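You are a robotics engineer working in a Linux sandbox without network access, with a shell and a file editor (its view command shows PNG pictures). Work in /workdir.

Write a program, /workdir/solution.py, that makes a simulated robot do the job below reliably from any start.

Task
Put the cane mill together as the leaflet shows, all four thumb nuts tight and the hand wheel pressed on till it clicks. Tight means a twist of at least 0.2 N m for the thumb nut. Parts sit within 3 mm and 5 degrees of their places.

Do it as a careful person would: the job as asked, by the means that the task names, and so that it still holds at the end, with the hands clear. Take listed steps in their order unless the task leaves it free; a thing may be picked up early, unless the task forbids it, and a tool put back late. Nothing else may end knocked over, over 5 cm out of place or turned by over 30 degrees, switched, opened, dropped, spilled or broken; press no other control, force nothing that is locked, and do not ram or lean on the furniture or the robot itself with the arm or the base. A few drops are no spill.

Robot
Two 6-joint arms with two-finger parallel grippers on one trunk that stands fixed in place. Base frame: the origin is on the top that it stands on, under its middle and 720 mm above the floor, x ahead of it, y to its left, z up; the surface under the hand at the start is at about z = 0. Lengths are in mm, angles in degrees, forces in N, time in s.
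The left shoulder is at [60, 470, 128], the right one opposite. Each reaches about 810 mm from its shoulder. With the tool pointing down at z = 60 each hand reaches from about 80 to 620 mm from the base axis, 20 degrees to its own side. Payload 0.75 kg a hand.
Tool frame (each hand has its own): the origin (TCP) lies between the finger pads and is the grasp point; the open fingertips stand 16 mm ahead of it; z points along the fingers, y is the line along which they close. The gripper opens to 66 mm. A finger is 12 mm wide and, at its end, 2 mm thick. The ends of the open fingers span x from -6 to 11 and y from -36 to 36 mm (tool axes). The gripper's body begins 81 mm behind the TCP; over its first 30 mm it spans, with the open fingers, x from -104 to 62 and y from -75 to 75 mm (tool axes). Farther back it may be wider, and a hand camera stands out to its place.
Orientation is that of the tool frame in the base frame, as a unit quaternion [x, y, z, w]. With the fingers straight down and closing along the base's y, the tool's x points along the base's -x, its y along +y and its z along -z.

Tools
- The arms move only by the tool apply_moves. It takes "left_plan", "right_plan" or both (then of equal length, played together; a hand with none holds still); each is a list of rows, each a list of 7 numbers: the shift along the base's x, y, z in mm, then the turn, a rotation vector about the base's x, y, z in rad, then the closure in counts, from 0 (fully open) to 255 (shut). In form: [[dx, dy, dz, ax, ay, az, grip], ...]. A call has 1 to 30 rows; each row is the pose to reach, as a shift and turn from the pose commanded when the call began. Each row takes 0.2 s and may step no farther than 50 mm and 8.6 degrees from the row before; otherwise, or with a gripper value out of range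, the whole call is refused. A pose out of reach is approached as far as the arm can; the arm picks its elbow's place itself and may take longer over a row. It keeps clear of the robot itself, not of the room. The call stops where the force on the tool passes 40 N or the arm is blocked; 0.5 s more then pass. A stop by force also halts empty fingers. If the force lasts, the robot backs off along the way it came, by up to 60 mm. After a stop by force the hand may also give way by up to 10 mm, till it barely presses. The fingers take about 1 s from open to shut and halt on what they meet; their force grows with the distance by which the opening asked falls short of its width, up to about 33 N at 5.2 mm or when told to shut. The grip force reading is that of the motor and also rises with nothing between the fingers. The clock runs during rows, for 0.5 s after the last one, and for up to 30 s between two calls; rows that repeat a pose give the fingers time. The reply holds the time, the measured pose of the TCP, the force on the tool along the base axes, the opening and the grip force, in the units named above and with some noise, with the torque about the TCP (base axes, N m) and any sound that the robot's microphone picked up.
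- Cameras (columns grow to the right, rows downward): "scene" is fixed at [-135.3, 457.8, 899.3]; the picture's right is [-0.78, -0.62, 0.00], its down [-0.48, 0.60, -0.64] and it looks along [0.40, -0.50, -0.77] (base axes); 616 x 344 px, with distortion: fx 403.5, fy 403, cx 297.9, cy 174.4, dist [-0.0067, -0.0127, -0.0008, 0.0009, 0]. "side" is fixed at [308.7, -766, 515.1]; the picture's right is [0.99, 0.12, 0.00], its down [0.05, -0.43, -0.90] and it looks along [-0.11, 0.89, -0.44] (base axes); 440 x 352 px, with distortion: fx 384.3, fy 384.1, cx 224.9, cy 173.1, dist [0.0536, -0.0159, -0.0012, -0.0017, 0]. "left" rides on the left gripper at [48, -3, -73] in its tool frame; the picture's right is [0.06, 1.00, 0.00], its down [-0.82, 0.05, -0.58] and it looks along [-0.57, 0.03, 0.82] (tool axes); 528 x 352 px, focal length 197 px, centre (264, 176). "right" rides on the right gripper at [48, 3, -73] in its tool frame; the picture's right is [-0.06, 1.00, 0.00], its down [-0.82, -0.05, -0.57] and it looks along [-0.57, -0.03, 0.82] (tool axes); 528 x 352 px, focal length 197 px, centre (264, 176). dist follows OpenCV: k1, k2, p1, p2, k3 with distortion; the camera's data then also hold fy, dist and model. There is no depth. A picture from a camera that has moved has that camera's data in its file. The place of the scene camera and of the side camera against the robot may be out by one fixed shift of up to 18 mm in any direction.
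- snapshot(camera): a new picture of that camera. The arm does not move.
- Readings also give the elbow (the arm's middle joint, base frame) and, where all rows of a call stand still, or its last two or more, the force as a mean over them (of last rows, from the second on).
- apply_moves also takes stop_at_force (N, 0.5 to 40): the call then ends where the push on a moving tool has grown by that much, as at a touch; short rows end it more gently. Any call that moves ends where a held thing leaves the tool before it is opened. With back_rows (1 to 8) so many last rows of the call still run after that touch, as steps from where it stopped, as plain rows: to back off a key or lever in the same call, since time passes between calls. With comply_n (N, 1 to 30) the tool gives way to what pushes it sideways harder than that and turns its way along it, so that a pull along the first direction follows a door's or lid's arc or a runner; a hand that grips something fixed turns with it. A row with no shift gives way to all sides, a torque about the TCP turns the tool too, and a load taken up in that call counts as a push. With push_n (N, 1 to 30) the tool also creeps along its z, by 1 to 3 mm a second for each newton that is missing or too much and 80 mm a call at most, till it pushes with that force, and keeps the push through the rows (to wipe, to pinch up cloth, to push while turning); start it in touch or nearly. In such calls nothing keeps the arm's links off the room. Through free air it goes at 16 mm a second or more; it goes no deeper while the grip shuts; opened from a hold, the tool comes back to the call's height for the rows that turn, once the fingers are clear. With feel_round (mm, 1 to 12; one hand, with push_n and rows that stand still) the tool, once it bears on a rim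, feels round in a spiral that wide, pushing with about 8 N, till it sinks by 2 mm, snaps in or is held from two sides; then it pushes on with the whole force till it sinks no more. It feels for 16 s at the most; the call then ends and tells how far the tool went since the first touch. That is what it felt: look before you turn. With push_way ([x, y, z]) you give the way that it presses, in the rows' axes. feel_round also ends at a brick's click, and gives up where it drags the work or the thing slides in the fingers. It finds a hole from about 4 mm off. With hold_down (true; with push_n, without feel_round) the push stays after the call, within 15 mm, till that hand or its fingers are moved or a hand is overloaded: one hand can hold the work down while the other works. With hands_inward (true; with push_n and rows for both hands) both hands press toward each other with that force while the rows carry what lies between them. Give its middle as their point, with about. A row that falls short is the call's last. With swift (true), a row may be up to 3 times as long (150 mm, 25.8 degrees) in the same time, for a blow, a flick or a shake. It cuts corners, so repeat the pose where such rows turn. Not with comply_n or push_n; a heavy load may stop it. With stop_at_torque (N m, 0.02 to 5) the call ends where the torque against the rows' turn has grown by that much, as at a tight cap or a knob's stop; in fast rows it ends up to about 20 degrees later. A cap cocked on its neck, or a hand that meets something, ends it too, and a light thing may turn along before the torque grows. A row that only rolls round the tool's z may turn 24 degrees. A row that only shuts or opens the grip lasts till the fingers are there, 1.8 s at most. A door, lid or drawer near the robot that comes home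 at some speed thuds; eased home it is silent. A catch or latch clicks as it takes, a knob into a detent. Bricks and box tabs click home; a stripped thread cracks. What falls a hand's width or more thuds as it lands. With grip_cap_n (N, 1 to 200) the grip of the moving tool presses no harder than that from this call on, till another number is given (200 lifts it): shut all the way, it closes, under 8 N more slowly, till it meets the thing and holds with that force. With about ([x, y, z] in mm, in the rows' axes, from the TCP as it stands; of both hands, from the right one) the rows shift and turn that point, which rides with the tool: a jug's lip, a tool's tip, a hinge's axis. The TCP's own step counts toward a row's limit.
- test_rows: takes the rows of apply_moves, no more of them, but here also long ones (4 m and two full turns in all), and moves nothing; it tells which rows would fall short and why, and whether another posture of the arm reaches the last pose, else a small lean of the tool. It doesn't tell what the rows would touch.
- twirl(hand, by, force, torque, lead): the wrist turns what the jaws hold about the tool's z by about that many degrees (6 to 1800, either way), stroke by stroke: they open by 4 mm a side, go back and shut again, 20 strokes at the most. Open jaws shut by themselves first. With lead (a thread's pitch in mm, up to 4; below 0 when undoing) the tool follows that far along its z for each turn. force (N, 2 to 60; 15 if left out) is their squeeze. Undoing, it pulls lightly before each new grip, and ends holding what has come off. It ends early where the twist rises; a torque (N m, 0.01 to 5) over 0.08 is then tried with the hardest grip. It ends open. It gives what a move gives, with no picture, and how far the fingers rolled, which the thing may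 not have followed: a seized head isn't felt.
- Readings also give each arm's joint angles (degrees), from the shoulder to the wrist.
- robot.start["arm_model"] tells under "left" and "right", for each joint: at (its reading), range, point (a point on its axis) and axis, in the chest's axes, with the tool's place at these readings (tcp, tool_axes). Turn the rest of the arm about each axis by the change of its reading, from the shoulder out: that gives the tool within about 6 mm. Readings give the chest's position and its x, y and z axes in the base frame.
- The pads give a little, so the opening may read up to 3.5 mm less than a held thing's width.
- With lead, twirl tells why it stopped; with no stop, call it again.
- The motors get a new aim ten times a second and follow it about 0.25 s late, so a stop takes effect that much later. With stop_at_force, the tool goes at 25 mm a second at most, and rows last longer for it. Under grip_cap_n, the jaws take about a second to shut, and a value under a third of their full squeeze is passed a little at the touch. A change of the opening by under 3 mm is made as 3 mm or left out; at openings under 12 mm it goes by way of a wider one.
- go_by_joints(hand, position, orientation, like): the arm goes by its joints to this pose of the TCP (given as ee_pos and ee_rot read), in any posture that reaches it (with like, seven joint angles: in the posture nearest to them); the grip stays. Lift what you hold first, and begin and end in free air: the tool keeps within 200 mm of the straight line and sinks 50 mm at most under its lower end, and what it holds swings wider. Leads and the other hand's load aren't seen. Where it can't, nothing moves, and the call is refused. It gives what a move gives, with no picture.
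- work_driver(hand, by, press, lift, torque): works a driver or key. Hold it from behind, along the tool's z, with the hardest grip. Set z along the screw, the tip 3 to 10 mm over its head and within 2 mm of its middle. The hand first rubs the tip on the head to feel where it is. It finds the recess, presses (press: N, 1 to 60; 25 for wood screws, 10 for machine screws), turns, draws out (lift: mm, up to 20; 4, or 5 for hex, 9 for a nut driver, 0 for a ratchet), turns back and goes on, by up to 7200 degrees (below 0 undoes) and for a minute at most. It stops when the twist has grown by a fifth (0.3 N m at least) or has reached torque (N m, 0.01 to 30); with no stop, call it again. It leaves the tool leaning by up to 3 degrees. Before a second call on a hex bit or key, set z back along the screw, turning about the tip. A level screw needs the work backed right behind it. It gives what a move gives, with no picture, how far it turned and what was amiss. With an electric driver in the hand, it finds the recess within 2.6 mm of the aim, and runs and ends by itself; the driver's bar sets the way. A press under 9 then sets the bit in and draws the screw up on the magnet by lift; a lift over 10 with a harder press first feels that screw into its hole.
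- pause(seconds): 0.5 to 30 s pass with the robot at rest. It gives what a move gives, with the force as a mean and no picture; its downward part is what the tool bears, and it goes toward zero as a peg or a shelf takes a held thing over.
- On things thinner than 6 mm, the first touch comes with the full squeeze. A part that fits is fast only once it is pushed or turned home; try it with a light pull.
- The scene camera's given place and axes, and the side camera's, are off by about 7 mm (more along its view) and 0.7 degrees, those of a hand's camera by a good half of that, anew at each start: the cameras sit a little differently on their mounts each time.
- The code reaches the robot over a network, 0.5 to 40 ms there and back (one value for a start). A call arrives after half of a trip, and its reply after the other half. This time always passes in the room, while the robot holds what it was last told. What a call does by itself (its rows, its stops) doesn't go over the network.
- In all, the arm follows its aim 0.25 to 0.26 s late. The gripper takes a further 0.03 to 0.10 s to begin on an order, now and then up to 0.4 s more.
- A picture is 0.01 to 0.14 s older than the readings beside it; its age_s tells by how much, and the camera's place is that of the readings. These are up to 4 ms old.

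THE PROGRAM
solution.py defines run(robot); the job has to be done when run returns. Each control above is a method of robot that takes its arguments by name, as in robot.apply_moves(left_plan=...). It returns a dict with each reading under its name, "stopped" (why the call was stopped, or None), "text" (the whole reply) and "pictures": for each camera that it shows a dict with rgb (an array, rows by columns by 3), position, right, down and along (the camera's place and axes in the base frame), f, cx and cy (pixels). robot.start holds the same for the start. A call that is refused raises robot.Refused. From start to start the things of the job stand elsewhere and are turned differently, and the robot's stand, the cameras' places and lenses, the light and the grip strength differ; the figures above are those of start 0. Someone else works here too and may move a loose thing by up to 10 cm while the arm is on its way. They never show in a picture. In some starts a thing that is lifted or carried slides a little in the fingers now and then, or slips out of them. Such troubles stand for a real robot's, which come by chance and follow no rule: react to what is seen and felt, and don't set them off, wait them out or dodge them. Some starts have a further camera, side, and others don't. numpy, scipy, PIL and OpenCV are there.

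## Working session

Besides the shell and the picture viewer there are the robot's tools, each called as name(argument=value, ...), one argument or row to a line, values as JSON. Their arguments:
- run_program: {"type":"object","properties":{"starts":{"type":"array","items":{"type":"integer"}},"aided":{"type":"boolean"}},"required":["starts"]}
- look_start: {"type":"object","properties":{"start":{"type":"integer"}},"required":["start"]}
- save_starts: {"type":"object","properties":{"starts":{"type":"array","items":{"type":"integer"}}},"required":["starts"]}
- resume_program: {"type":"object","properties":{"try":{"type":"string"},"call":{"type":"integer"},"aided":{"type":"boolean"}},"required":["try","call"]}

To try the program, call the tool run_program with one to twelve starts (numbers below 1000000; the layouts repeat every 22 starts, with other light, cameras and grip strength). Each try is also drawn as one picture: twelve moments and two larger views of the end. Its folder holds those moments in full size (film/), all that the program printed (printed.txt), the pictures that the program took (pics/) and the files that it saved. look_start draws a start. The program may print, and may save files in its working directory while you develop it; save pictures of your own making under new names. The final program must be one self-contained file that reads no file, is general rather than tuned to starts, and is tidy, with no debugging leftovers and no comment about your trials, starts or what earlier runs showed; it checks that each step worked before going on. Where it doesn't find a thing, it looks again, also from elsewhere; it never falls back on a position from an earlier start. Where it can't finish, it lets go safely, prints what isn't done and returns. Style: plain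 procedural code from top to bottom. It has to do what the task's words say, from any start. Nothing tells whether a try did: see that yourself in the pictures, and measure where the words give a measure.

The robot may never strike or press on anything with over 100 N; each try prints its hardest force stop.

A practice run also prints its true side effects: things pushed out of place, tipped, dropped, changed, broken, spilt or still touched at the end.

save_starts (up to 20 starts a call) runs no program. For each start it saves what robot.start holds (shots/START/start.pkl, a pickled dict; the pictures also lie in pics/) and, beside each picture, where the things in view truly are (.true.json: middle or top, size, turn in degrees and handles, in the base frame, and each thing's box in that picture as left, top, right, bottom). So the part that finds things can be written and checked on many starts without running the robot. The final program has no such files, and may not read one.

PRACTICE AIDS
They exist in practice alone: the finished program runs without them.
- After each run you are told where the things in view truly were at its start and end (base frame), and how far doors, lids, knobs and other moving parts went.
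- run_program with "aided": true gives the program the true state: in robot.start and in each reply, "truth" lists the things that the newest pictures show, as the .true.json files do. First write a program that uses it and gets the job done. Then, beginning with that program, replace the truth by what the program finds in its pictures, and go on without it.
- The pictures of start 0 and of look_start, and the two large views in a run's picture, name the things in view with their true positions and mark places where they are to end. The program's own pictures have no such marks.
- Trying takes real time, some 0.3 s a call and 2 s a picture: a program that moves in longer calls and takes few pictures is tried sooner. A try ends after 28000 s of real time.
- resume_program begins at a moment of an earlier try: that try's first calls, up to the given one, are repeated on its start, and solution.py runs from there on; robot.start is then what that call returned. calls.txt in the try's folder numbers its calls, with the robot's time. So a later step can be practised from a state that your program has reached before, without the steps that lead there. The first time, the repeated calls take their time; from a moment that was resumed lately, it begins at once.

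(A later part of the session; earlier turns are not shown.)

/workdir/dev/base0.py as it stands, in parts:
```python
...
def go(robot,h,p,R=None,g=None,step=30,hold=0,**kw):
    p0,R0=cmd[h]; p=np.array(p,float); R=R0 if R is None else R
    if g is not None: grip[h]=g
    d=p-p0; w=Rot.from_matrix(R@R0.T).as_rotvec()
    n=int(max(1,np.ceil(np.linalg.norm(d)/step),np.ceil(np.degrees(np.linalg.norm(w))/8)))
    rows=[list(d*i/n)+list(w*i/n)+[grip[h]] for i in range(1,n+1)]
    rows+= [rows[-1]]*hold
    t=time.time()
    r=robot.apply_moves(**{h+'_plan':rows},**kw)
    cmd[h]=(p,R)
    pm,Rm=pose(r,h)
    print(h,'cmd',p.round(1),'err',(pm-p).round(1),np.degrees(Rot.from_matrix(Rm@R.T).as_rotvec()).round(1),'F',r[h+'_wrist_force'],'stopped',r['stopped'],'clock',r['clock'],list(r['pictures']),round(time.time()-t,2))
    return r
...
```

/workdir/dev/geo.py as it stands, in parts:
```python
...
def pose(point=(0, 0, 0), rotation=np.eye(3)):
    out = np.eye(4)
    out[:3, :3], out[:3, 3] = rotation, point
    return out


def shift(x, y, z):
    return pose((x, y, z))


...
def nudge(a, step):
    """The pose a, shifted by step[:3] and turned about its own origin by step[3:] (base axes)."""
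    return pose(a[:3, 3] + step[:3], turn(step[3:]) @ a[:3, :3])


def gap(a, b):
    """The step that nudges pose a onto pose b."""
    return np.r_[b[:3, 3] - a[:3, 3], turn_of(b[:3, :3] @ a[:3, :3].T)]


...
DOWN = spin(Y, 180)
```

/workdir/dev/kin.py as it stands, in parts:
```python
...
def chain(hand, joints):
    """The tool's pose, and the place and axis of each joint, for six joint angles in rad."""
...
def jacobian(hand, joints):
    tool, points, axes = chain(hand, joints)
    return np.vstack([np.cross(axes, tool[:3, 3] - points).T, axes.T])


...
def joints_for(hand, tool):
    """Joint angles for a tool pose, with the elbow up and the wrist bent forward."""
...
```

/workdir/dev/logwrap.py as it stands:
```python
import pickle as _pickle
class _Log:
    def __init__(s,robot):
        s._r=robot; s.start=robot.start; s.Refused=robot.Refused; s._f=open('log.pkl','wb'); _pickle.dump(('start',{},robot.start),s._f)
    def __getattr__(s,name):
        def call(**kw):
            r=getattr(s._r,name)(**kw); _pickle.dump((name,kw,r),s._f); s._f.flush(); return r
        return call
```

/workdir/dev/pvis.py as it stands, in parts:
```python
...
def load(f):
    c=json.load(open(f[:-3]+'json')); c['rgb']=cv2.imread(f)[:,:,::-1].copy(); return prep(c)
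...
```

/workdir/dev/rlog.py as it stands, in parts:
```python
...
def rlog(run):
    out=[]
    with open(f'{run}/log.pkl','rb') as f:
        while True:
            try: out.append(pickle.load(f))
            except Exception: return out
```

run_program(
  starts=[0,1],
)

```text
start 0: the program ran to its end; ended at 172 s after 194 calls; force stops 0; side effects: none; picture: runs/008_start0/film.png
truly, at the start (base frame, mm): cane mill frame middle [266.0, -3.0, 93.0], turned -94.0 degrees; short roller middle [127.0, 234.0, 35.0], turned -4.0 degrees; long roller middle [201.0, 227.0, 35.0], turned -4.0 degrees; juice pan middle [307.0, 155.0, 24.0], turned -94.0 degrees; nylon block middle [321.0, 284.0, 33.0], turned -94.0 degrees; brass saddle middle [286.0, -157.0, 24.0], turned -94.0 degrees; nylon block middle [317.0, 229.0, 33.0], turned -94.0 degrees; brass saddle middle [152.0, -148.0, 24.0], turned -94.0 degrees; mill cover middle [283.0, -260.0, 23.0], turned -94.0 degrees; thumb nut middle [131.0, 96.0, 20.0], turned -94.0 degrees; thumb nut middle [127.0, 36.0, 20.0], turned -94.0 degrees; thumb nut middle [123.0, -24.0, 20.0], turned -94.0 degrees; thumb nut middle [119.0, -84.0, 20.0], turned -94.0 degrees; hand wheel middle [140.0, -252.0, 41.0], turned -94.0 degrees; cane mill leaflet middle [497.0, 23.0, 333.0], turned -88.0 degrees; cane mill board middle [222.0, 0.0, 12.0], turned -94.0 degrees
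truly, at the end (base frame, mm): cane mill frame middle [266.0, -3.0, 93.0], turned -94.0 degrees; short roller middle [127.0, 234.0, 35.0], turned -4.0 degrees; long roller middle [201.0, 227.0, 35.0], turned -4.0 degrees; juice pan middle [307.0, 155.0, 24.0], turned -94.0 degrees; nylon block middle [321.0, 284.0, 33.0], turned -94.0 degrees; brass saddle middle [286.0, -157.0, 24.0], turned -94.0 degrees; nylon block middle [317.0, 229.0, 33.0], turned -94.0 degrees; brass saddle middle [152.0, -148.0, 24.0], turned -94.0 degrees; mill cover middle [283.0, -260.0, 23.0], turned -94.0 degrees; thumb nut middle [131.0, 96.0, 20.0], turned -94.0 degrees; thumb nut middle [127.0, 36.0, 20.0], turned -94.0 degrees; thumb nut middle [123.0, -24.0, 20.0], turned -94.0 degrees; thumb nut middle [119.0, -84.0, 20.0], turned -94.0 degrees; hand wheel middle [140.0, -252.0, 41.0], turned -94.0 degrees; cane mill board middle [222.0, 0.0, 12.0], turned -94.0 degrees; cane mill leaflet middle [497.0, 23.0, 333.0], turned -88.0 degrees

start 1: the program ran to its end; ended at 176 s after 194 calls; force stops 0; side effects: none; picture: runs/008_start1/film.png
truly, at the start (base frame, mm): cane mill frame middle [254.0, -5.0, 93.0], turned -88.0 degrees; short roller middle [92.0, 217.0, 35.0], turned 2.0 degrees; long roller middle [166.0, 218.0, 35.0], turned 2.0 degrees; juice pan middle [279.0, 156.0, 24.0], turned -88.0 degrees; nylon block middle [279.0, 286.0, 33.0], turned -88.0 degrees; brass saddle middle [289.0, -156.0, 24.0], turned -88.0 degrees; nylon block middle [281.0, 231.0, 33.0], turned -88.0 degrees; brass saddle middle [154.0, -160.0, 24.0], turned -88.0 degrees; mill cover middle [295.0, -259.0, 23.0], turned -88.0 degrees; thumb nut middle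 [109.0, 80.0, 20.0], turned -88.0 degrees; thumb nut middle [111.0, 20.0, 20.0], turned -88.0 degrees; thumb nut middle [113.0, -39.0, 20.0], turned -88.0 degrees; thumb nut middle [115.0, -99.0, 20.0], turned -88.0 degrees; hand wheel middle [152.0, -265.0, 41.0], turned -88.0 degrees; cane mill leaflet middle [502.0, -3.0, 333.0], turned -93.0 degrees; cane mill board middle [209.0, -6.0, 12.0], turned -88.0 degrees
truly, at the end (base frame, mm): cane mill frame middle [254.0, -5.0, 93.0], turned -88.0 degrees; short roller middle [92.0, 217.0, 35.0], turned 2.0 degrees; long roller middle [166.0, 218.0, 35.0], turned 2.0 degrees; juice pan middle [279.0, 156.0, 24.0], turned -88.0 degrees; nylon block middle [279.0, 286.0, 33.0], turned -88.0 degrees; brass saddle middle [289.0, -156.0, 24.0], turned -88.0 degrees; nylon block middle [281.0, 231.0, 33.0], turned -88.0 degrees; brass saddle middle [154.0, -160.0, 24.0], turned -88.0 degrees; mill cover middle [295.0, -259.0, 23.0], turned -88.0 degrees; thumb nut middle [109.0, 80.0, 20.0], turned -88.0 degrees; thumb nut middle [111.0, 20.0, 20.0], turned -88.0 degrees; thumb nut middle [113.0, -39.0, 20.0], turned -88.0 degrees; thumb nut middle [115.0, -99.0, 20.0], turned -88.0 degrees; hand wheel middle [152.0, -265.0, 41.0], turned -88.0 degrees; cane mill board middle [209.0, -6.0, 12.0], turned -88.0 degrees; cane mill leaflet middle [502.0, -3.0, 333.0], turned -93.0 degrees
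```

```bash
cd /workdir; cat > /tmp/fr.py <<'E'
import sys; sys.path.insert(0,'dev')
from kin import *; from rlog import *
import matplotlib; matplotlib.use('Agg'); import matplotlib.pyplot as plt
def tool(r,h): return pose(r[h+'_ee_pos'],Rotation.from_quat(r[h+'_ee_rot']).as_matrix())
fig,ax=plt.subplots(6,2,figsize=(18,12))
for c,(run,h) in enumerate((('runs/008_start0','left'),('runs/008_start1','right'))):
    L=rlog(run); cmd=tool(L[0][2],h); C=[];Q=[];J=[]
    for n,kw,r in L[1:]:
        if n=='apply_moves': cmd=nudge(cmd,np.array(kw[h+'_plan'][-1][:6]))
        C.append(joints_for(h,cmd));Q.append(joints_for(h,tool(r,h)));J.append(np.array(r[h+'_joint angles'])[[0,1,3,4,5,6]]*([-1,1,1,-1,1,-1] if h=='left' else 1))
    C,Q,J=np.degrees(C),np.degrees(Q),np.array(J)
    for j in range(6):
        s=slice(1,97); ax[j,c].plot(C[s,j],'.-'); ax[j,c].plot(Q[s,j],'.-'); ax[j,c].plot(J[s,j],'x'); ax[j,c].grid()
plt.tight_layout(); plt.savefig('/tmp/m.png',dpi=90)
E
python3 /tmp/fr.py
```

```text
Traceback (most recent call last):
  File "/tmp/fr.py", line 3, in <module>
    import matplotlib; matplotlib.use('Agg'); import matplotlib.pyplot as plt
    ^^^^^^^^^^^^^^^^^
ModuleNotFoundError: No module named 'matplotlib'
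```

View /tmp/m.png

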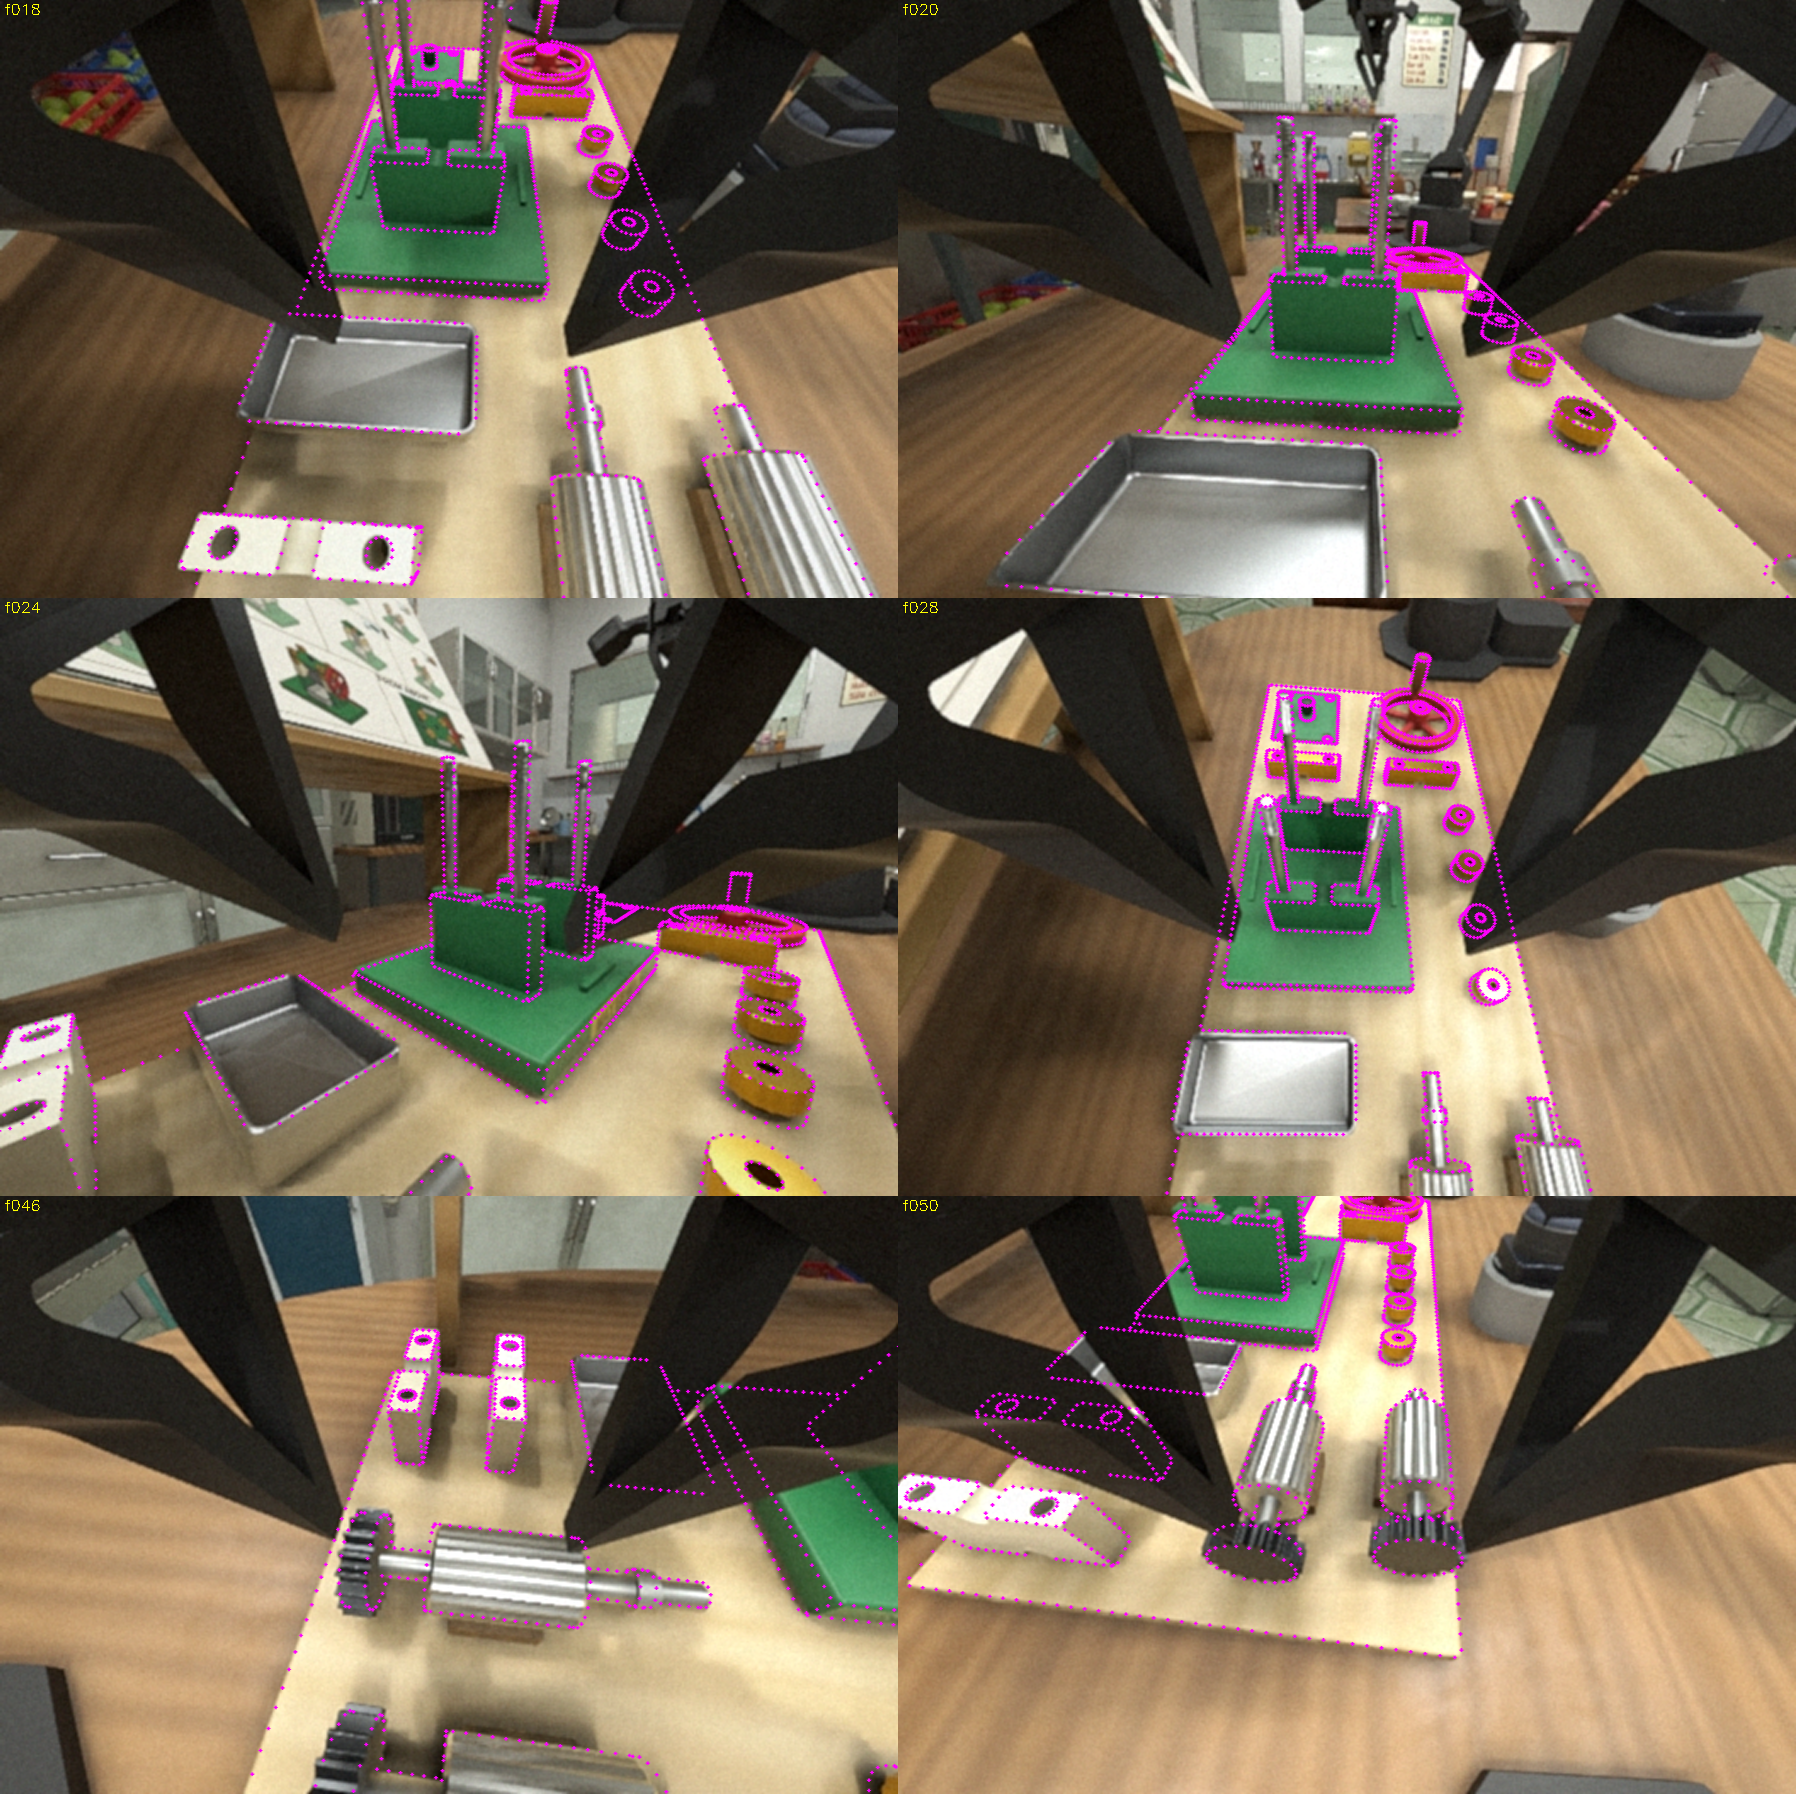

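```bash
cd /workdir; rm /tmp/m.png; cat > dev/plot.py <<'E'
import cv2,numpy as np
def panel(series,w=800,h=150):
    im=np.full((h,w,3),255,'u1'); lo=min(np.min(s) for s in series); hi=max(np.max(s) for s in series)+1e-9
    for s,c in zip(series,[(255,0,0),(0,0,255),(0,150,0),(0,0,0)]):
        p=np.c_[np.linspace(40,w-5,len(s)),h-5-(np.array(s)-lo)/(hi-lo)*(h-10)].astype(int)
        cv2.polylines(im,[p],False,c,1,cv2.LINE_AA)
    cv2.putText(im,'%.2f'%hi,(0,12),0,.35,(0,0,0));cv2.putText(im,'%.2f'%lo,(0,h-4),0,.35,(0,0,0)); im[-1]=0
    return im
E
sed -i '/matplotlib/d; /^fig/d; /^plt/d' /tmp/fr.py; python3 - <<'E'
s=open('/tmp/fr.py').read()
s=s.replace("for c,(run","from plot import *\ncols=[]\nfor c,(run")
s=s[:s.index("    for j in range(6)")]+"    s=slice(1,97); cols.append(np.vstack([panel([C[s,j],Q[s,j],J[s,j]]) for j in range(6)]))\ncv2.imwrite('/tmp/m.png',np.hstack(cols))\n"
open('/tmp/fr.py','w').write(s)
E
python3 /tmp/fr.py
```

```text
(no output)
```

View /tmp/m.png

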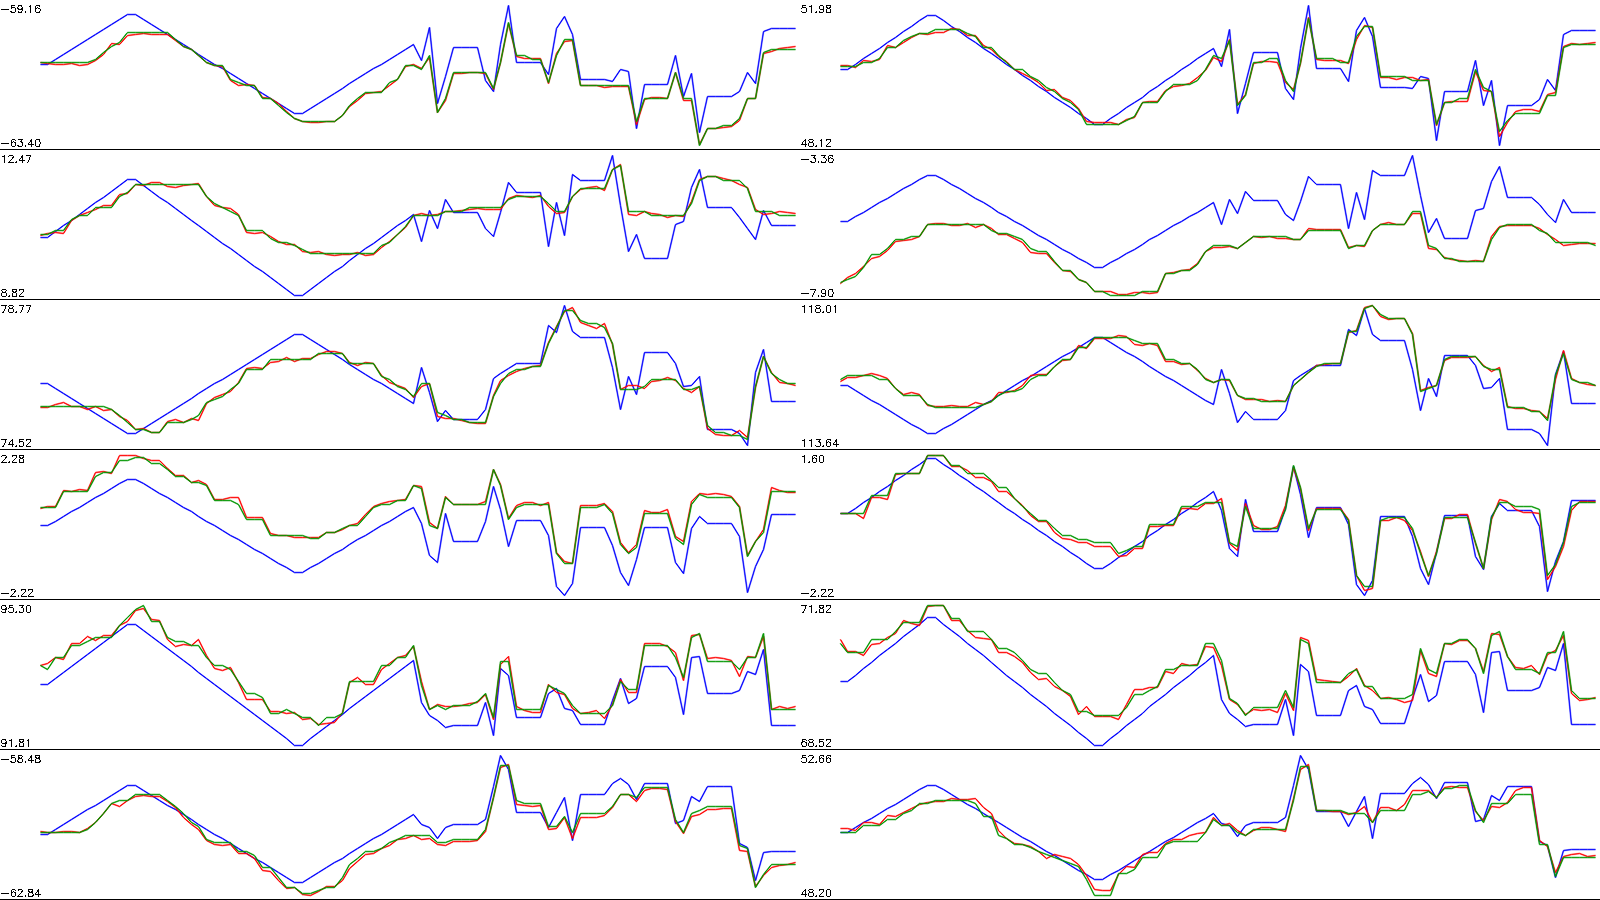

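```bash
cd /workdir; cat > /tmp/fr2.py <<'E'
import sys; sys.path.insert(0,'dev')
from kin import *; from rlog import *
np.set_printoptions(suppress=True,precision=2,linewidth=170,formatter={'float':lambda x:'%5.2f'%x})
def tool(r,h): return pose(r[h+'_ee_pos'],Rotation.from_quat(r[h+'_ee_rot']).as_matrix())
run,h='runs/008_start0','left'
L=rlog(run); cmd=tool(L[0][2],h); C=[];Q=[];F=[];P=[]
for n,kw,r in L[1:]:
    if n=='apply_moves': cmd=nudge(cmd,np.array(kw[h+'_plan'][-1][:6]))
    C.append(joints_for(h,cmd));Q.append(joints_for(h,tool(r,h)));P.append(r[h+'_ee_pos'])
    F.append(jacobian(h,Q[-1]).T@np.r_[np.array(r[h+'_wrist_force'])/1000,r[h+'_moment']])
C,Q,F=np.degrees(C),np.degrees(Q),np.array(F);P=np.array(P)
for i in list(range(10,36))+list(range(52,60))+list(range(60,66)): print(i,L[i+1][0][:5],'dq',Q[i]-Q[i-1],'c-q',C[i]-Q[i],'tau',F[i],'dp',P[i]-P[i-1])
E
python3 /tmp/fr2.py
```

```text
10 apply dq [ 0.33 -0.00  0.04 -0.09  0.01  0.33] c-q [ 0.58  0.38 -0.43 -0.47 -0.03  0.24] tau [-0.28  0.30  1.92 -0.25  1.29 -0.08] dp [ 1.70  1.20 -0.20]
11 apply dq [-0.02  0.28 -0.21  0.58  0.25 -0.09] c-q [ 0.75  0.24 -0.38 -0.90 -0.13  0.48] tau [-0.26  0.66  2.20 -0.20  1.30 -0.01] dp [ 1.80  0.70 -0.90]
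12 apply dq [ 0.28  0.03 -0.14  0.01  0.10  0.17] c-q [ 0.62  0.36 -0.39 -0.76 -0.08  0.46] tau [-0.42  0.77  2.44 -0.29  1.44 -0.02] dp [ 1.80  0.90  0.50]
13 apply dq [ 0.01  0.25 -0.26  0.02  0.27  0.14] c-q [ 0.61  0.11 -0.13 -0.78 -0.35  0.33] tau [-0.21  0.38  2.11 -0.21  1.38 -0.07] dp [ 0.30 -0.20 -0.40]
14 apply dq [ 0.04 -0.03  0.02 -0.10  0.06  0.04] c-q [ 0.41 -0.00 -0.00 -0.83 -0.56  0.14] tau [-0.12  0.74  2.12 -0.17  1.13 -0.00] dp [-0.20  0.30  0.10]
15 apply dq [-0.03  0.07 -0.13 -0.07 -0.30 -0.04] c-q [ 0.29 -0.23  0.28 -0.90 -0.42  0.03] tau [ 0.06 -0.40 -0.08  0.10  0.23  0.02] dp [ 0.40 -1.60  0.10]
16 apply dq [-0.01  0.02 -0.00 -0.00 -0.01 -0.01] c-q [ 0.15 -0.40  0.44 -1.05 -0.56 -0.12] tau [-0.15  0.00  0.25 -0.02  0.14  0.07] dp [ 0.00 -0.10 -0.10]
17 apply dq [ 0.00 -0.10  0.34 -0.27 -0.48 -0.14] c-q [-0.01 -0.44  0.24 -0.93 -0.23 -0.13] tau [ 0.32 -0.26 -1.74  0.29 -1.16  0.06] dp [-0.60 -0.80 -1.10]
18 apply dq [-0.20 -0.03  0.07 -0.22 -0.18 -0.21] c-q [ 0.04 -0.56  0.32 -0.86 -0.20 -0.06] tau [-0.18 -0.22 -1.59  0.02 -1.06  0.07] dp [-1.70 -1.40 -0.20]
19 apply dq [-0.17  0.05 -0.10 -0.00  0.06 -0.29] c-q [ 0.06 -0.76  0.57 -1.01 -0.41  0.07] tau [ 0.35  0.01 -1.40  0.27 -1.16  0.09] dp [-1.00 -0.80  0.20]
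20 apply dq [-0.09  0.03  0.13 -0.20 -0.04 -0.22] c-q [ 0.01 -0.94  0.59 -0.95 -0.52  0.15] tau [ 0.51 -0.62 -2.32  0.35 -1.42  0.04] dp [-1.30 -0.50 -0.90]
21 apply dq [-0.18  0.02 -0.08  0.05  0.17 -0.17] c-q [ 0.03 -1.11  0.82 -1.15 -0.84  0.17] tau [ 0.08  0.18 -1.04  0.13 -0.99  0.09] dp [-1.10 -0.30  0.30]
22 apply dq [-0.21 -0.32  0.52 -0.12 -0.39 -0.34] c-q [ 0.09 -0.93  0.45 -1.19 -0.59  0.36] tau [ 0.45  0.07 -2.23  0.35 -1.74  0.08] dp [-2.10 -0.20 -0.40]
23 apply dq [-0.09 -0.26  0.19 -0.48 -0.33 -0.12] c-q [ 0.04 -0.82  0.40 -0.86 -0.42  0.33] tau [ 0.39 -0.28 -2.23  0.23 -1.52 -0.04] dp [-2.00 -1.20  0.80]
24 apply dq [-0.04 -0.03  0.08 -0.00 -0.05 -0.04] c-q [-0.08 -0.94  0.47 -1.01 -0.52  0.22] tau [ 0.24  0.05 -2.16  0.18 -1.66 -0.03] dp [-0.30  0.00 -0.20]
25 apply dq [-0.43 -0.05  0.09  0.05  0.06  0.04] c-q [ 0.20 -1.05  0.54 -1.21 -0.73  0.03] tau [ 0.32 -0.31 -2.36  0.26 -1.59  0.05] dp [-2.80 -0.90 -0.10]
26 apply dq [-0.16 -0.16  0.27 -0.01 -0.37 -0.28] c-q [ 0.21 -1.04  0.41 -1.35 -0.51  0.16] tau [ 0.40  0.00 -2.37  0.29 -1.75  0.06] dp [-1.00 -0.70 -0.30]
27 apply dq [ 0.05 -0.47  0.45 -0.63 -0.42  0.01] c-q [ 0.01 -0.72  0.12 -0.86 -0.24  0.00] tau [ 0.38  0.11 -2.18  0.27 -1.68  0.06] dp [-2.00 -0.20  1.00]
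28 apply dq [-0.04 -0.01  0.02 -0.00 -0.00 -0.16] c-q [-0.09 -0.86  0.25 -1.01 -0.39  0.01] tau [-0.12  0.02 -1.91  0.03 -1.45  0.07] dp [-0.30 -0.10  0.00]
29 apply dq [-0.37  0.01 -0.02 -0.00  0.01 -0.37] c-q [ 0.12 -1.02  0.42 -1.16 -0.54  0.23] tau [ 0.42  0.41 -1.51  0.28 -1.37  0.07] dp [-2.30 -1.30  0.00]
30 apply dq [-0.02 -0.09  0.16 -0.52 -0.31 -0.04] c-q [-0.01 -1.09  0.41 -0.79 -0.38  0.12] tau [ 0.35  0.37 -1.82  0.24 -1.54  0.05] dp [-1.50 -1.30 -0.20]
31 apply dq [-0.17 -0.15  0.05 -0.05 -0.00 -0.28] c-q [ 0.01 -1.09  0.52 -0.89 -0.53  0.25] tau [ 0.48 -0.11 -2.18  0.29 -1.64  0.04] dp [-1.40 -0.30  0.80]
32 apply dq [-0.23 -0.06  0.11  0.00 -0.04 -0.23] c-q [ 0.09 -1.18  0.56 -1.04 -0.63  0.33] tau [ 0.12  0.52 -1.58  0.15 -1.59  0.09] dp [-1.60 -0.50 -0.10]
33 apply dq [-0.21 -0.02 -0.11 -0.05  0.03  0.01] c-q [ 0.15 -1.31  0.82 -1.14 -0.81  0.17] tau [ 0.19  0.29 -1.75  0.22 -1.50  0.05] dp [-1.40 -1.00  0.70]
34 apply dq [-0.10 -0.19  0.10 -0.00 -0.17 -0.22] c-q [ 0.25 -1.13  0.72 -1.14 -0.63  0.38] tau [-0.08 -0.24 -2.30  0.04 -1.59  0.08] dp [-0.70 -0.30  0.80]
35 apply dq [-0.01 -0.01 -0.01  0.00  0.02 -0.01] c-q [ 0.42 -0.97  0.58 -0.99 -0.50  0.55] tau [-0.17  0.16 -1.39 -0.02 -1.15  0.00] dp [-0.10  0.00  0.10]
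52 apply dq [ 0.36  0.07 -0.05  1.02 -0.05 -0.04] c-q [ 0.72  0.30  0.25 -0.55 -0.53  0.57] tau [ 0.05 -0.93 -0.25 -0.06  0.39 -0.07] dp [ 5.70  2.50 -0.20]
53 apply dq [ 0.83 -0.00  0.00 -0.26  0.00  0.13] c-q [ 0.77 -0.01 -0.03 -1.18 -0.47  0.54] tau [-0.47  0.56  2.29 -0.18  1.45  0.01] dp [ 4.50  2.50  0.00]
54 pause dq [ 0.01  0.03 -0.06 -0.00  0.03  0.01] c-q [ 0.76 -0.04  0.03 -1.18 -0.50  0.53] tau [-0.19  0.47  2.07 -0.04  1.30  0.02] dp [ 0.10 -0.10  0.10]
55 pause dq [ 0.01  0.03 -0.06 -0.00  0.03  0.01] c-q [ 0.76 -0.07  0.09 -1.18 -0.53  0.53] tau [-0.15  0.40  1.91 -0.03  1.19  0.03] dp [ 0.10 -0.10  0.10]
56 pause dq [ 0.02  0.02 -0.05 -0.00  0.03  0.02] c-q [ 0.73 -0.09  0.14 -1.18 -0.56  0.50] tau [-0.40  0.67  2.08 -0.17  1.22  0.01] dp [ 0.20  0.00  0.10]
57 apply dq [-0.05 -0.02  0.01  0.11  0.21  0.30] c-q [-0.22 -0.50  0.43 -0.66 -0.20  0.37] tau [ 0.10 -0.38 -1.02 -0.03 -0.65 -0.04] dp [-0.40  0.70  0.10]
58 apply dq [-0.47 -0.01  0.84  1.03 -0.62  1.06] c-q [-0.06 -0.69  0.53 -0.55 -0.41  0.34] tau [ 0.17 -0.15 -1.55  0.04 -1.07 -0.07] dp [-0.10  0.50 -4.20]
59 apply dq [ 0.81 -0.00  0.48 -0.51  1.37  0.91] c-q [ 0.54 -0.07  0.19 -0.80 -0.11  0.40] tau [ 0.24 -0.32 -1.17  0.14 -0.77 -0.10] dp [ 0.50  7.60 -2.50]
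60 apply dq [ 1.18  0.31  0.13 -1.07  0.19  0.09] c-q [ 0.57  0.41  0.23 -0.91 -0.47 -0.15] tau [ 0.18 -1.14 -0.66  0.13  0.21  0.04] dp [ 3.80  2.90 -2.90]
61 apply dq [-1.01  0.07  0.13  0.42 -1.25 -1.22] c-q [-0.17  0.08  0.25 -0.50 -0.26 -0.26] tau [ 0.30 -0.70 -1.06  0.17 -0.36  0.11] dp [-3.00 -6.40 -1.30]
62 pause dq [-0.05 -0.04  0.10  0.10 -0.11 -0.04] c-q [-0.13  0.12  0.15 -0.60 -0.15 -0.21] tau [ 0.36 -0.38 -0.72  0.16 -0.29  0.06] dp [ 0.00  0.00 -0.20]
63 pause dq [-0.01 -0.01  0.05 -0.00 -0.04 -0.01] c-q [-0.11  0.13  0.10 -0.60 -0.11 -0.20] tau [ 0.17 -0.62 -0.86  0.09 -0.25  0.09] dp [-0.10  0.00 -0.20]
64 pause dq [ 0.02  0.04  0.03 -0.10 -0.01  0.01] c-q [-0.13  0.10  0.07 -0.50 -0.10 -0.21] tau [ 0.14 -0.95 -0.96  0.07 -0.19  0.08] dp [-0.20 -0.10 -0.40]
65 apply dq [-0.75 -0.28  0.71  0.08  0.70 -0.75] c-q [ 0.26 -1.03  0.50 -1.05 -0.22  0.06] tau [ 0.38  0.26 -2.15  0.29 -1.87  0.08] dp [-7.00  2.10 -1.60]
```

```bash
cd /workdir; (cat dev/geo.py; grep -v "^from geo" dev/kin.py; cat dev/logwrap.py) > solution.py; cat >> solution.py <<'E'
def tool(r,h): return pose(r[h+'_ee_pos'],Rotation.from_quat(r[h+'_ee_rot']).as_matrix())
def run(robot):
    robot=_Log(robot); cmd={h:pose(robot.start[h+'_ee_pos'],DOWN[:3,:3]) for h in('left','right')}
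    H=('left','right'); res=[]
    def play(seq):
        plans={h+'_plan':[list(gap(cmd[h],T))+[0] for T in seq[h]] for h in H}
        r=robot.apply_moves(**plans); cmd.update({h:seq[h][-1] for h in H}); assert 'reach' not in r['text']; return r
    def go(goal):
        return play({h:[nudge(cmd[h],gap(cmd[h],goal[h])*i/14) for i in range(1,15)] for h in H})
    def jplay(seq,tag):
        r=play({h:[chain(h,np.radians(q))[0] for q in seq[h]] for h in H})
        q={h:np.degrees(joints_for(h,tool(r,h))) for h in H}; res.append((tag,seq,q)); return q
    rng=np.random.default_rng(0)
    base={'left':shift(260,70,215)@DOWN,'right':shift(260,-260,130)@DOWN}
    go({h:shift(*base[h][:2,3],250)@DOWN for h in base}); go(base)
    q0={h:np.degrees(joints_for(h,base[h])) for h in H}
    A=np.array([.35,.65,.35,.3,.3,.3]); S=np.array([1,1,-1,1,1,1])
    for name,prof in (('fast',[(-1)**i*a for i,a in enumerate(np.linspace(4,1,12))]),('slow',[(-1)**(i//2)*a for i,a in enumerate(np.linspace(2.5,.8,16))])):
        for k in range(12):
            d=rng.normal(0,.4,6)
            q=jplay({h:[q0[h]+d+A*S*a for a in prof+[0]] for h in H},name)
    bias={h:np.mean([r[2][h]-r[1][h][-1] for r in res],0) for h in H}
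    for rows in (1,2):
      for k in range(30):
        a=rng.uniform(1,4.5 if rows==1 else 3,6)*rng.choice([-1,1],6)*A
        q=jplay({h:[q[h]-bias[h]+a]*rows+[q[h]-bias[h]] for h in H},'pulse%d'%rows)
    _pickle.dump(res,open('res.pkl','wb'))
E
```

```text
(no output)
```

run_program(
  starts=[0],
)

```text
start 0: the program ran to its end; ended at 153 s after 86 calls; force stops 0; side effects: none; picture: runs/009_start0/film.png
truly, at the start (base frame, mm): cane mill frame middle [266.0, -3.0, 93.0], turned -94.0 degrees; short roller middle [127.0, 234.0, 35.0], turned -4.0 degrees; long roller middle [201.0, 227.0, 35.0], turned -4.0 degrees; juice pan middle [307.0, 155.0, 24.0], turned -94.0 degrees; nylon block middle [321.0, 284.0, 33.0], turned -94.0 degrees; brass saddle middle [286.0, -157.0, 24.0], turned -94.0 degrees; nylon block middle [317.0, 229.0, 33.0], turned -94.0 degrees; brass saddle middle [152.0, -148.0, 24.0], turned -94.0 degrees; mill cover middle [283.0, -260.0, 23.0], turned -94.0 degrees; thumb nut middle [131.0, 96.0, 20.0], turned -94.0 degrees; thumb nut middle [127.0, 36.0, 20.0], turned -94.0 degrees; thumb nut middle [123.0, -24.0, 20.0], turned -94.0 degrees; thumb nut middle [119.0, -84.0, 20.0], turned -94.0 degrees; hand wheel middle [140.0, -252.0, 41.0], turned -94.0 degrees; cane mill leaflet middle [497.0, 23.0, 333.0], turned -88.0 degrees; cane mill board middle [222.0, 0.0, 12.0], turned -94.0 degrees
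truly, at the end (base frame, mm): cane mill frame middle [266.0, -3.0, 93.0], turned -94.0 degrees; short roller middle [127.0, 234.0, 35.0], turned -4.0 degrees; long roller middle [201.0, 226.0, 35.0], turned -4.0 degrees; juice pan middle [307.0, 155.0, 24.0], turned -94.0 degrees; nylon block middle [321.0, 284.0, 33.0], turned -94.0 degrees; brass saddle middle [286.0, -157.0, 24.0], turned -94.0 degrees; nylon block middle [317.0, 229.0, 33.0], turned -94.0 degrees; brass saddle middle [152.0, -148.0, 24.0], turned -94.0 degrees; mill cover middle [283.0, -260.0, 23.0], turned -94.0 degrees; thumb nut middle [131.0, 96.0, 20.0], turned -94.0 degrees; thumb nut middle [127.0, 36.0, 20.0], turned -94.0 degrees; thumb nut middle [123.0, -24.0, 20.0], turned -94.0 degrees; thumb nut middle [119.0, -84.0, 20.0], turned -94.0 degrees; hand wheel middle [140.0, -252.0, 41.0], turned -94.0 degrees; cane mill board middle [222.0, 0.0, 12.0], turned -94.0 degrees; cane mill leaflet middle [496.0, 17.0, 333.0], turned -88.0 degrees
```

```bash
cd /workdir; cat > /tmp/fr3.py <<'E'
import pickle,numpy as np,cv2,sys
np.set_printoptions(suppress=True,precision=2,linewidth=170,formatter={'float':lambda x:'%5.2f'%x})
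res=pickle.load(open(sys.argv[1]+'/res.pkl','rb'))
for h in('left','right'):
    for t in('fast','slow'):
        e=np.array([r[2][h]-r[1][h][-1] for r in res if r[0]==t]); print(h,t,'mean',e.mean(0),'sd',e.std(0))
rows=[]
for t in('pulse1','pulse2'):
    row=[]
    for j in range(6):
        im=np.full((260,300,3),255,'u1'); im[130]=200; im[:,150]=200; im[:,0]=0; im[0]=0
        for v in(-1,1): im[:,150+v*60]=230; im[130+v*50]=230
        for h,c in(('left',(255,0,0)),('right',(0,0,255))):
            for i,r in enumerate(res):
                if r[0]==t: cv2.circle(im,(int(150+60*(r[1][h][0]-r[1][h][-1])[j]),int(130-250*(r[2][h]-res[i-1][2][h])[j])),2,c,-1)
        row.append(im)
    rows.append(np.hstack(row))
cv2.imwrite('/tmp/m.png',np.vstack(rows))
E
python3 /tmp/fr3.py runs/009_start0
```

```text
left fast mean [ 0.03  1.16 -0.99  0.05  1.33 -0.06] sd [ 0.14  0.31  0.31  0.09  0.23  0.19]
left slow mean [-0.03  1.19 -0.96  0.04  1.30 -0.04] sd [ 0.09  0.17  0.24  0.08  0.16  0.12]
right fast mean [-0.21 -1.13  0.01  0.15  1.24 -0.79] sd [ 0.19  0.11  0.17  0.11  0.17  0.22]
right slow mean [-0.26 -1.15  0.04  0.10  1.24 -0.87] sd [ 0.11  0.07  0.08  0.09  0.23  0.10]
```

View /tmp/m.png

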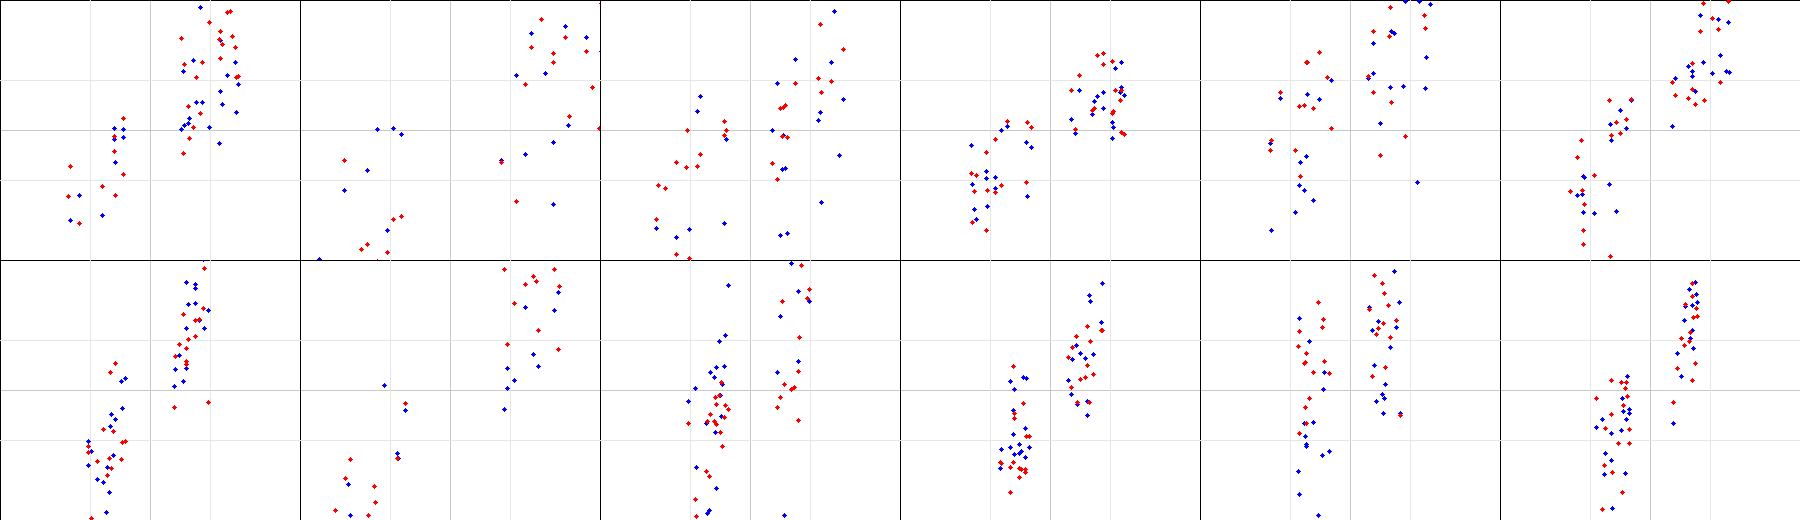

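```bash
cd /workdir; python3 - <<'E'
s=open('solution.py').read()
s=s[:s.index("    rng=np.random")]+'''    rng=np.random.default_rng(0)
    base={'left':shift(250,70,215)@DOWN,'right':shift(260,-260,130)@DOWN}
    go({'left':shift(250,350,250)@DOWN,'right':shift(260,-260,250)@DOWN}); go(base)
    q0={h:np.degrees(joints_for(h,base[h])) for h in H}
    A=np.array([.35,.65,.35,.3,.3,.3]); S=np.array([1,1,-1,1,1,1])
    for k in range(20):
        d=np.ones(6)*(0 if k<6 else (k-5)*.04)
        q=jplay({h:[q0[h]+d-S*a for a in [2,2,2,1.3,.6,0,0]] for h in H},'rep')
    prof=[(-1)**(i//2)*a for i,a in enumerate(np.linspace(2.5,.8,16))]
    q=jplay({h:[q0[h]+A*S*a for a in prof+[0]] for h in H},'slow')
    bias={h:q[h]-q0[h] for h in H}
    for t,m in(('pulse1',[0,0,0,1,1,0]),('pulse2',[1,1,0,0,0,1])):
      for k in range(40):
        a=rng.uniform(.8,3.5,6)*rng.choice([-1,1],6)*A*m
        q=jplay({h:[q[h]-bias[h]+a]+[q[h]-bias[h]] for h in H},t)
    _pickle.dump(res,open('res.pkl','wb'))
'''
open('solution.py','w').write(s)
E
sed -i "s/for t in('fast','slow'):/for t in('rep',):/; s/print(h,t,'mean',e.mean(0),'sd',e.std(0))/print(h,t); print(e.T)/" /tmp/fr3.py
```

```text
(no output)
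```

run_program(
  starts=[0],
)

```text
start 0: the program ran to its end; ended at 123 s after 103 calls; force stops 0; side effects: none; picture: runs/010_start0/film.png
truly, at the start (base frame, mm): cane mill frame middle [266.0, -3.0, 93.0], turned -94.0 degrees; short roller middle [127.0, 234.0, 35.0], turned -4.0 degrees; long roller middle [201.0, 227.0, 35.0], turned -4.0 degrees; juice pan middle [307.0, 155.0, 24.0], turned -94.0 degrees; nylon block middle [321.0, 284.0, 33.0], turned -94.0 degrees; brass saddle middle [286.0, -157.0, 24.0], turned -94.0 degrees; nylon block middle [317.0, 229.0, 33.0], turned -94.0 degrees; brass saddle middle [152.0, -148.0, 24.0], turned -94.0 degrees; mill cover middle [283.0, -260.0, 23.0], turned -94.0 degrees; thumb nut middle [131.0, 96.0, 20.0], turned -94.0 degrees; thumb nut middle [127.0, 36.0, 20.0], turned -94.0 degrees; thumb nut middle [123.0, -24.0, 20.0], turned -94.0 degrees; thumb nut middle [119.0, -84.0, 20.0], turned -94.0 degrees; hand wheel middle [140.0, -252.0, 41.0], turned -94.0 degrees; cane mill leaflet middle [497.0, 23.0, 333.0], turned -88.0 degrees; cane mill board middle [222.0, 0.0, 12.0], turned -94.0 degrees
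truly, at the end (base frame, mm): cane mill frame middle [266.0, -3.0, 93.0], turned -94.0 degrees; short roller middle [127.0, 234.0, 35.0], turned -4.0 degrees; long roller middle [201.0, 227.0, 35.0], turned -4.0 degrees; juice pan middle [307.0, 155.0, 24.0], turned -94.0 degrees; nylon block middle [321.0, 284.0, 33.0], turned -94.0 degrees; brass saddle middle [286.0, -157.0, 24.0], turned -94.0 degrees; nylon block middle [317.0, 229.0, 33.0], turned -94.0 degrees; brass saddle middle [152.0, -148.0, 24.0], turned -94.0 degrees; mill cover middle [283.0, -260.0, 23.0], turned -94.0 degrees; thumb nut middle [131.0, 96.0, 20.0], turned -94.0 degrees; thumb nut middle [127.0, 36.0, 20.0], turned -94.0 degrees; thumb nut middle [123.0, -24.0, 20.0], turned -94.0 degrees; thumb nut middle [119.0, -84.0, 20.0], turned -94.0 degrees; hand wheel middle [140.0, -252.0, 41.0], turned -94.0 degrees; cane mill leaflet middle [497.0, 23.0, 333.0], turned -88.0 degrees; cane mill board middle [222.0, 0.0, 12.0], turned -94.0 degrees
```

```bash
cd /workdir; rm /tmp/m.png; python3 /tmp/fr3.py runs/010_start0
```

```text
left rep
[[-0.40 -0.29 -0.46 -0.44 -0.34 -0.52 -0.28 -0.47 -0.22 -0.37 -0.18 -0.12 -0.33 -0.42 -0.21 -0.40 -0.38 -0.39 -0.15 -0.36]
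 [ 0.35  0.23  0.37  0.51  0.56  0.17  0.23  0.07 -0.05  0.84  0.77  0.47  0.31  0.26  0.49 -0.06  0.34  0.07  0.26  0.10]
 [-0.42 -0.39 -0.37 -0.61 -0.63 -0.04 -0.06  0.03  0.07 -1.38 -0.98 -0.60 -0.45 -0.05 -0.36  0.29 -0.50 -0.35 -0.39 -0.02]
 [-0.13 -0.08  0.02  0.02  0.02  0.07 -0.07 -0.06 -0.15 -0.10 -0.29 -0.07 -0.01  0.04  0.17  0.02 -0.23 -0.12 -0.36 -0.19]
 [ 1.14  1.34  1.13  1.23  1.20  1.10  1.00  0.79  0.90  1.80  1.56  1.36  1.20  0.94  1.21  0.78  1.66  1.46  1.54  1.11]
 [-0.18 -0.18 -0.35 -0.44 -0.34 -0.52 -0.28 -0.24  0.01 -0.25 -0.42 -0.11 -0.31 -0.39  0.05 -0.49 -0.14 -0.37 -0.25 -0.11]]
right rep
[[-0.32 -0.18 -0.54 -0.54 -0.25 -0.20 -0.03 -0.40 -0.55 -0.20 -0.53 -0.14 -0.46 -0.13 -0.61 -0.40 -0.51 -0.65 -0.34 -0.07]
 [-1.68 -1.47 -1.29 -1.36 -1.56 -1.69 -1.30 -1.26 -1.49 -1.48 -1.43 -1.33 -1.01 -1.38 -1.69 -1.38 -1.47 -1.45 -1.59 -1.58]
 [ 0.75  0.46  0.46  0.25  0.79  0.90  0.58  0.29  0.42  0.51  0.58  0.31  0.10  0.69  0.82  0.51  0.41  0.45  0.66  0.77]
 [-0.08 -0.25  0.09  0.09 -0.08 -0.25 -0.29 -0.07 -0.03  0.02  0.07 -0.21  0.17  0.05  0.00 -0.03 -0.15  0.15 -0.13 -0.07]
 [ 1.33  1.42  1.23  1.52  1.17  1.20  1.02  1.38  1.27  1.13  1.31  1.43  1.45  0.86  1.08  1.12  1.44  1.41  1.15  1.14]
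 [-0.87 -0.67 -1.14 -1.26 -0.80 -0.81 -0.63 -0.86 -1.03 -0.72 -0.96 -0.61 -1.07 -0.72 -1.19 -0.98 -1.06 -1.43 -0.93 -0.80]]
```

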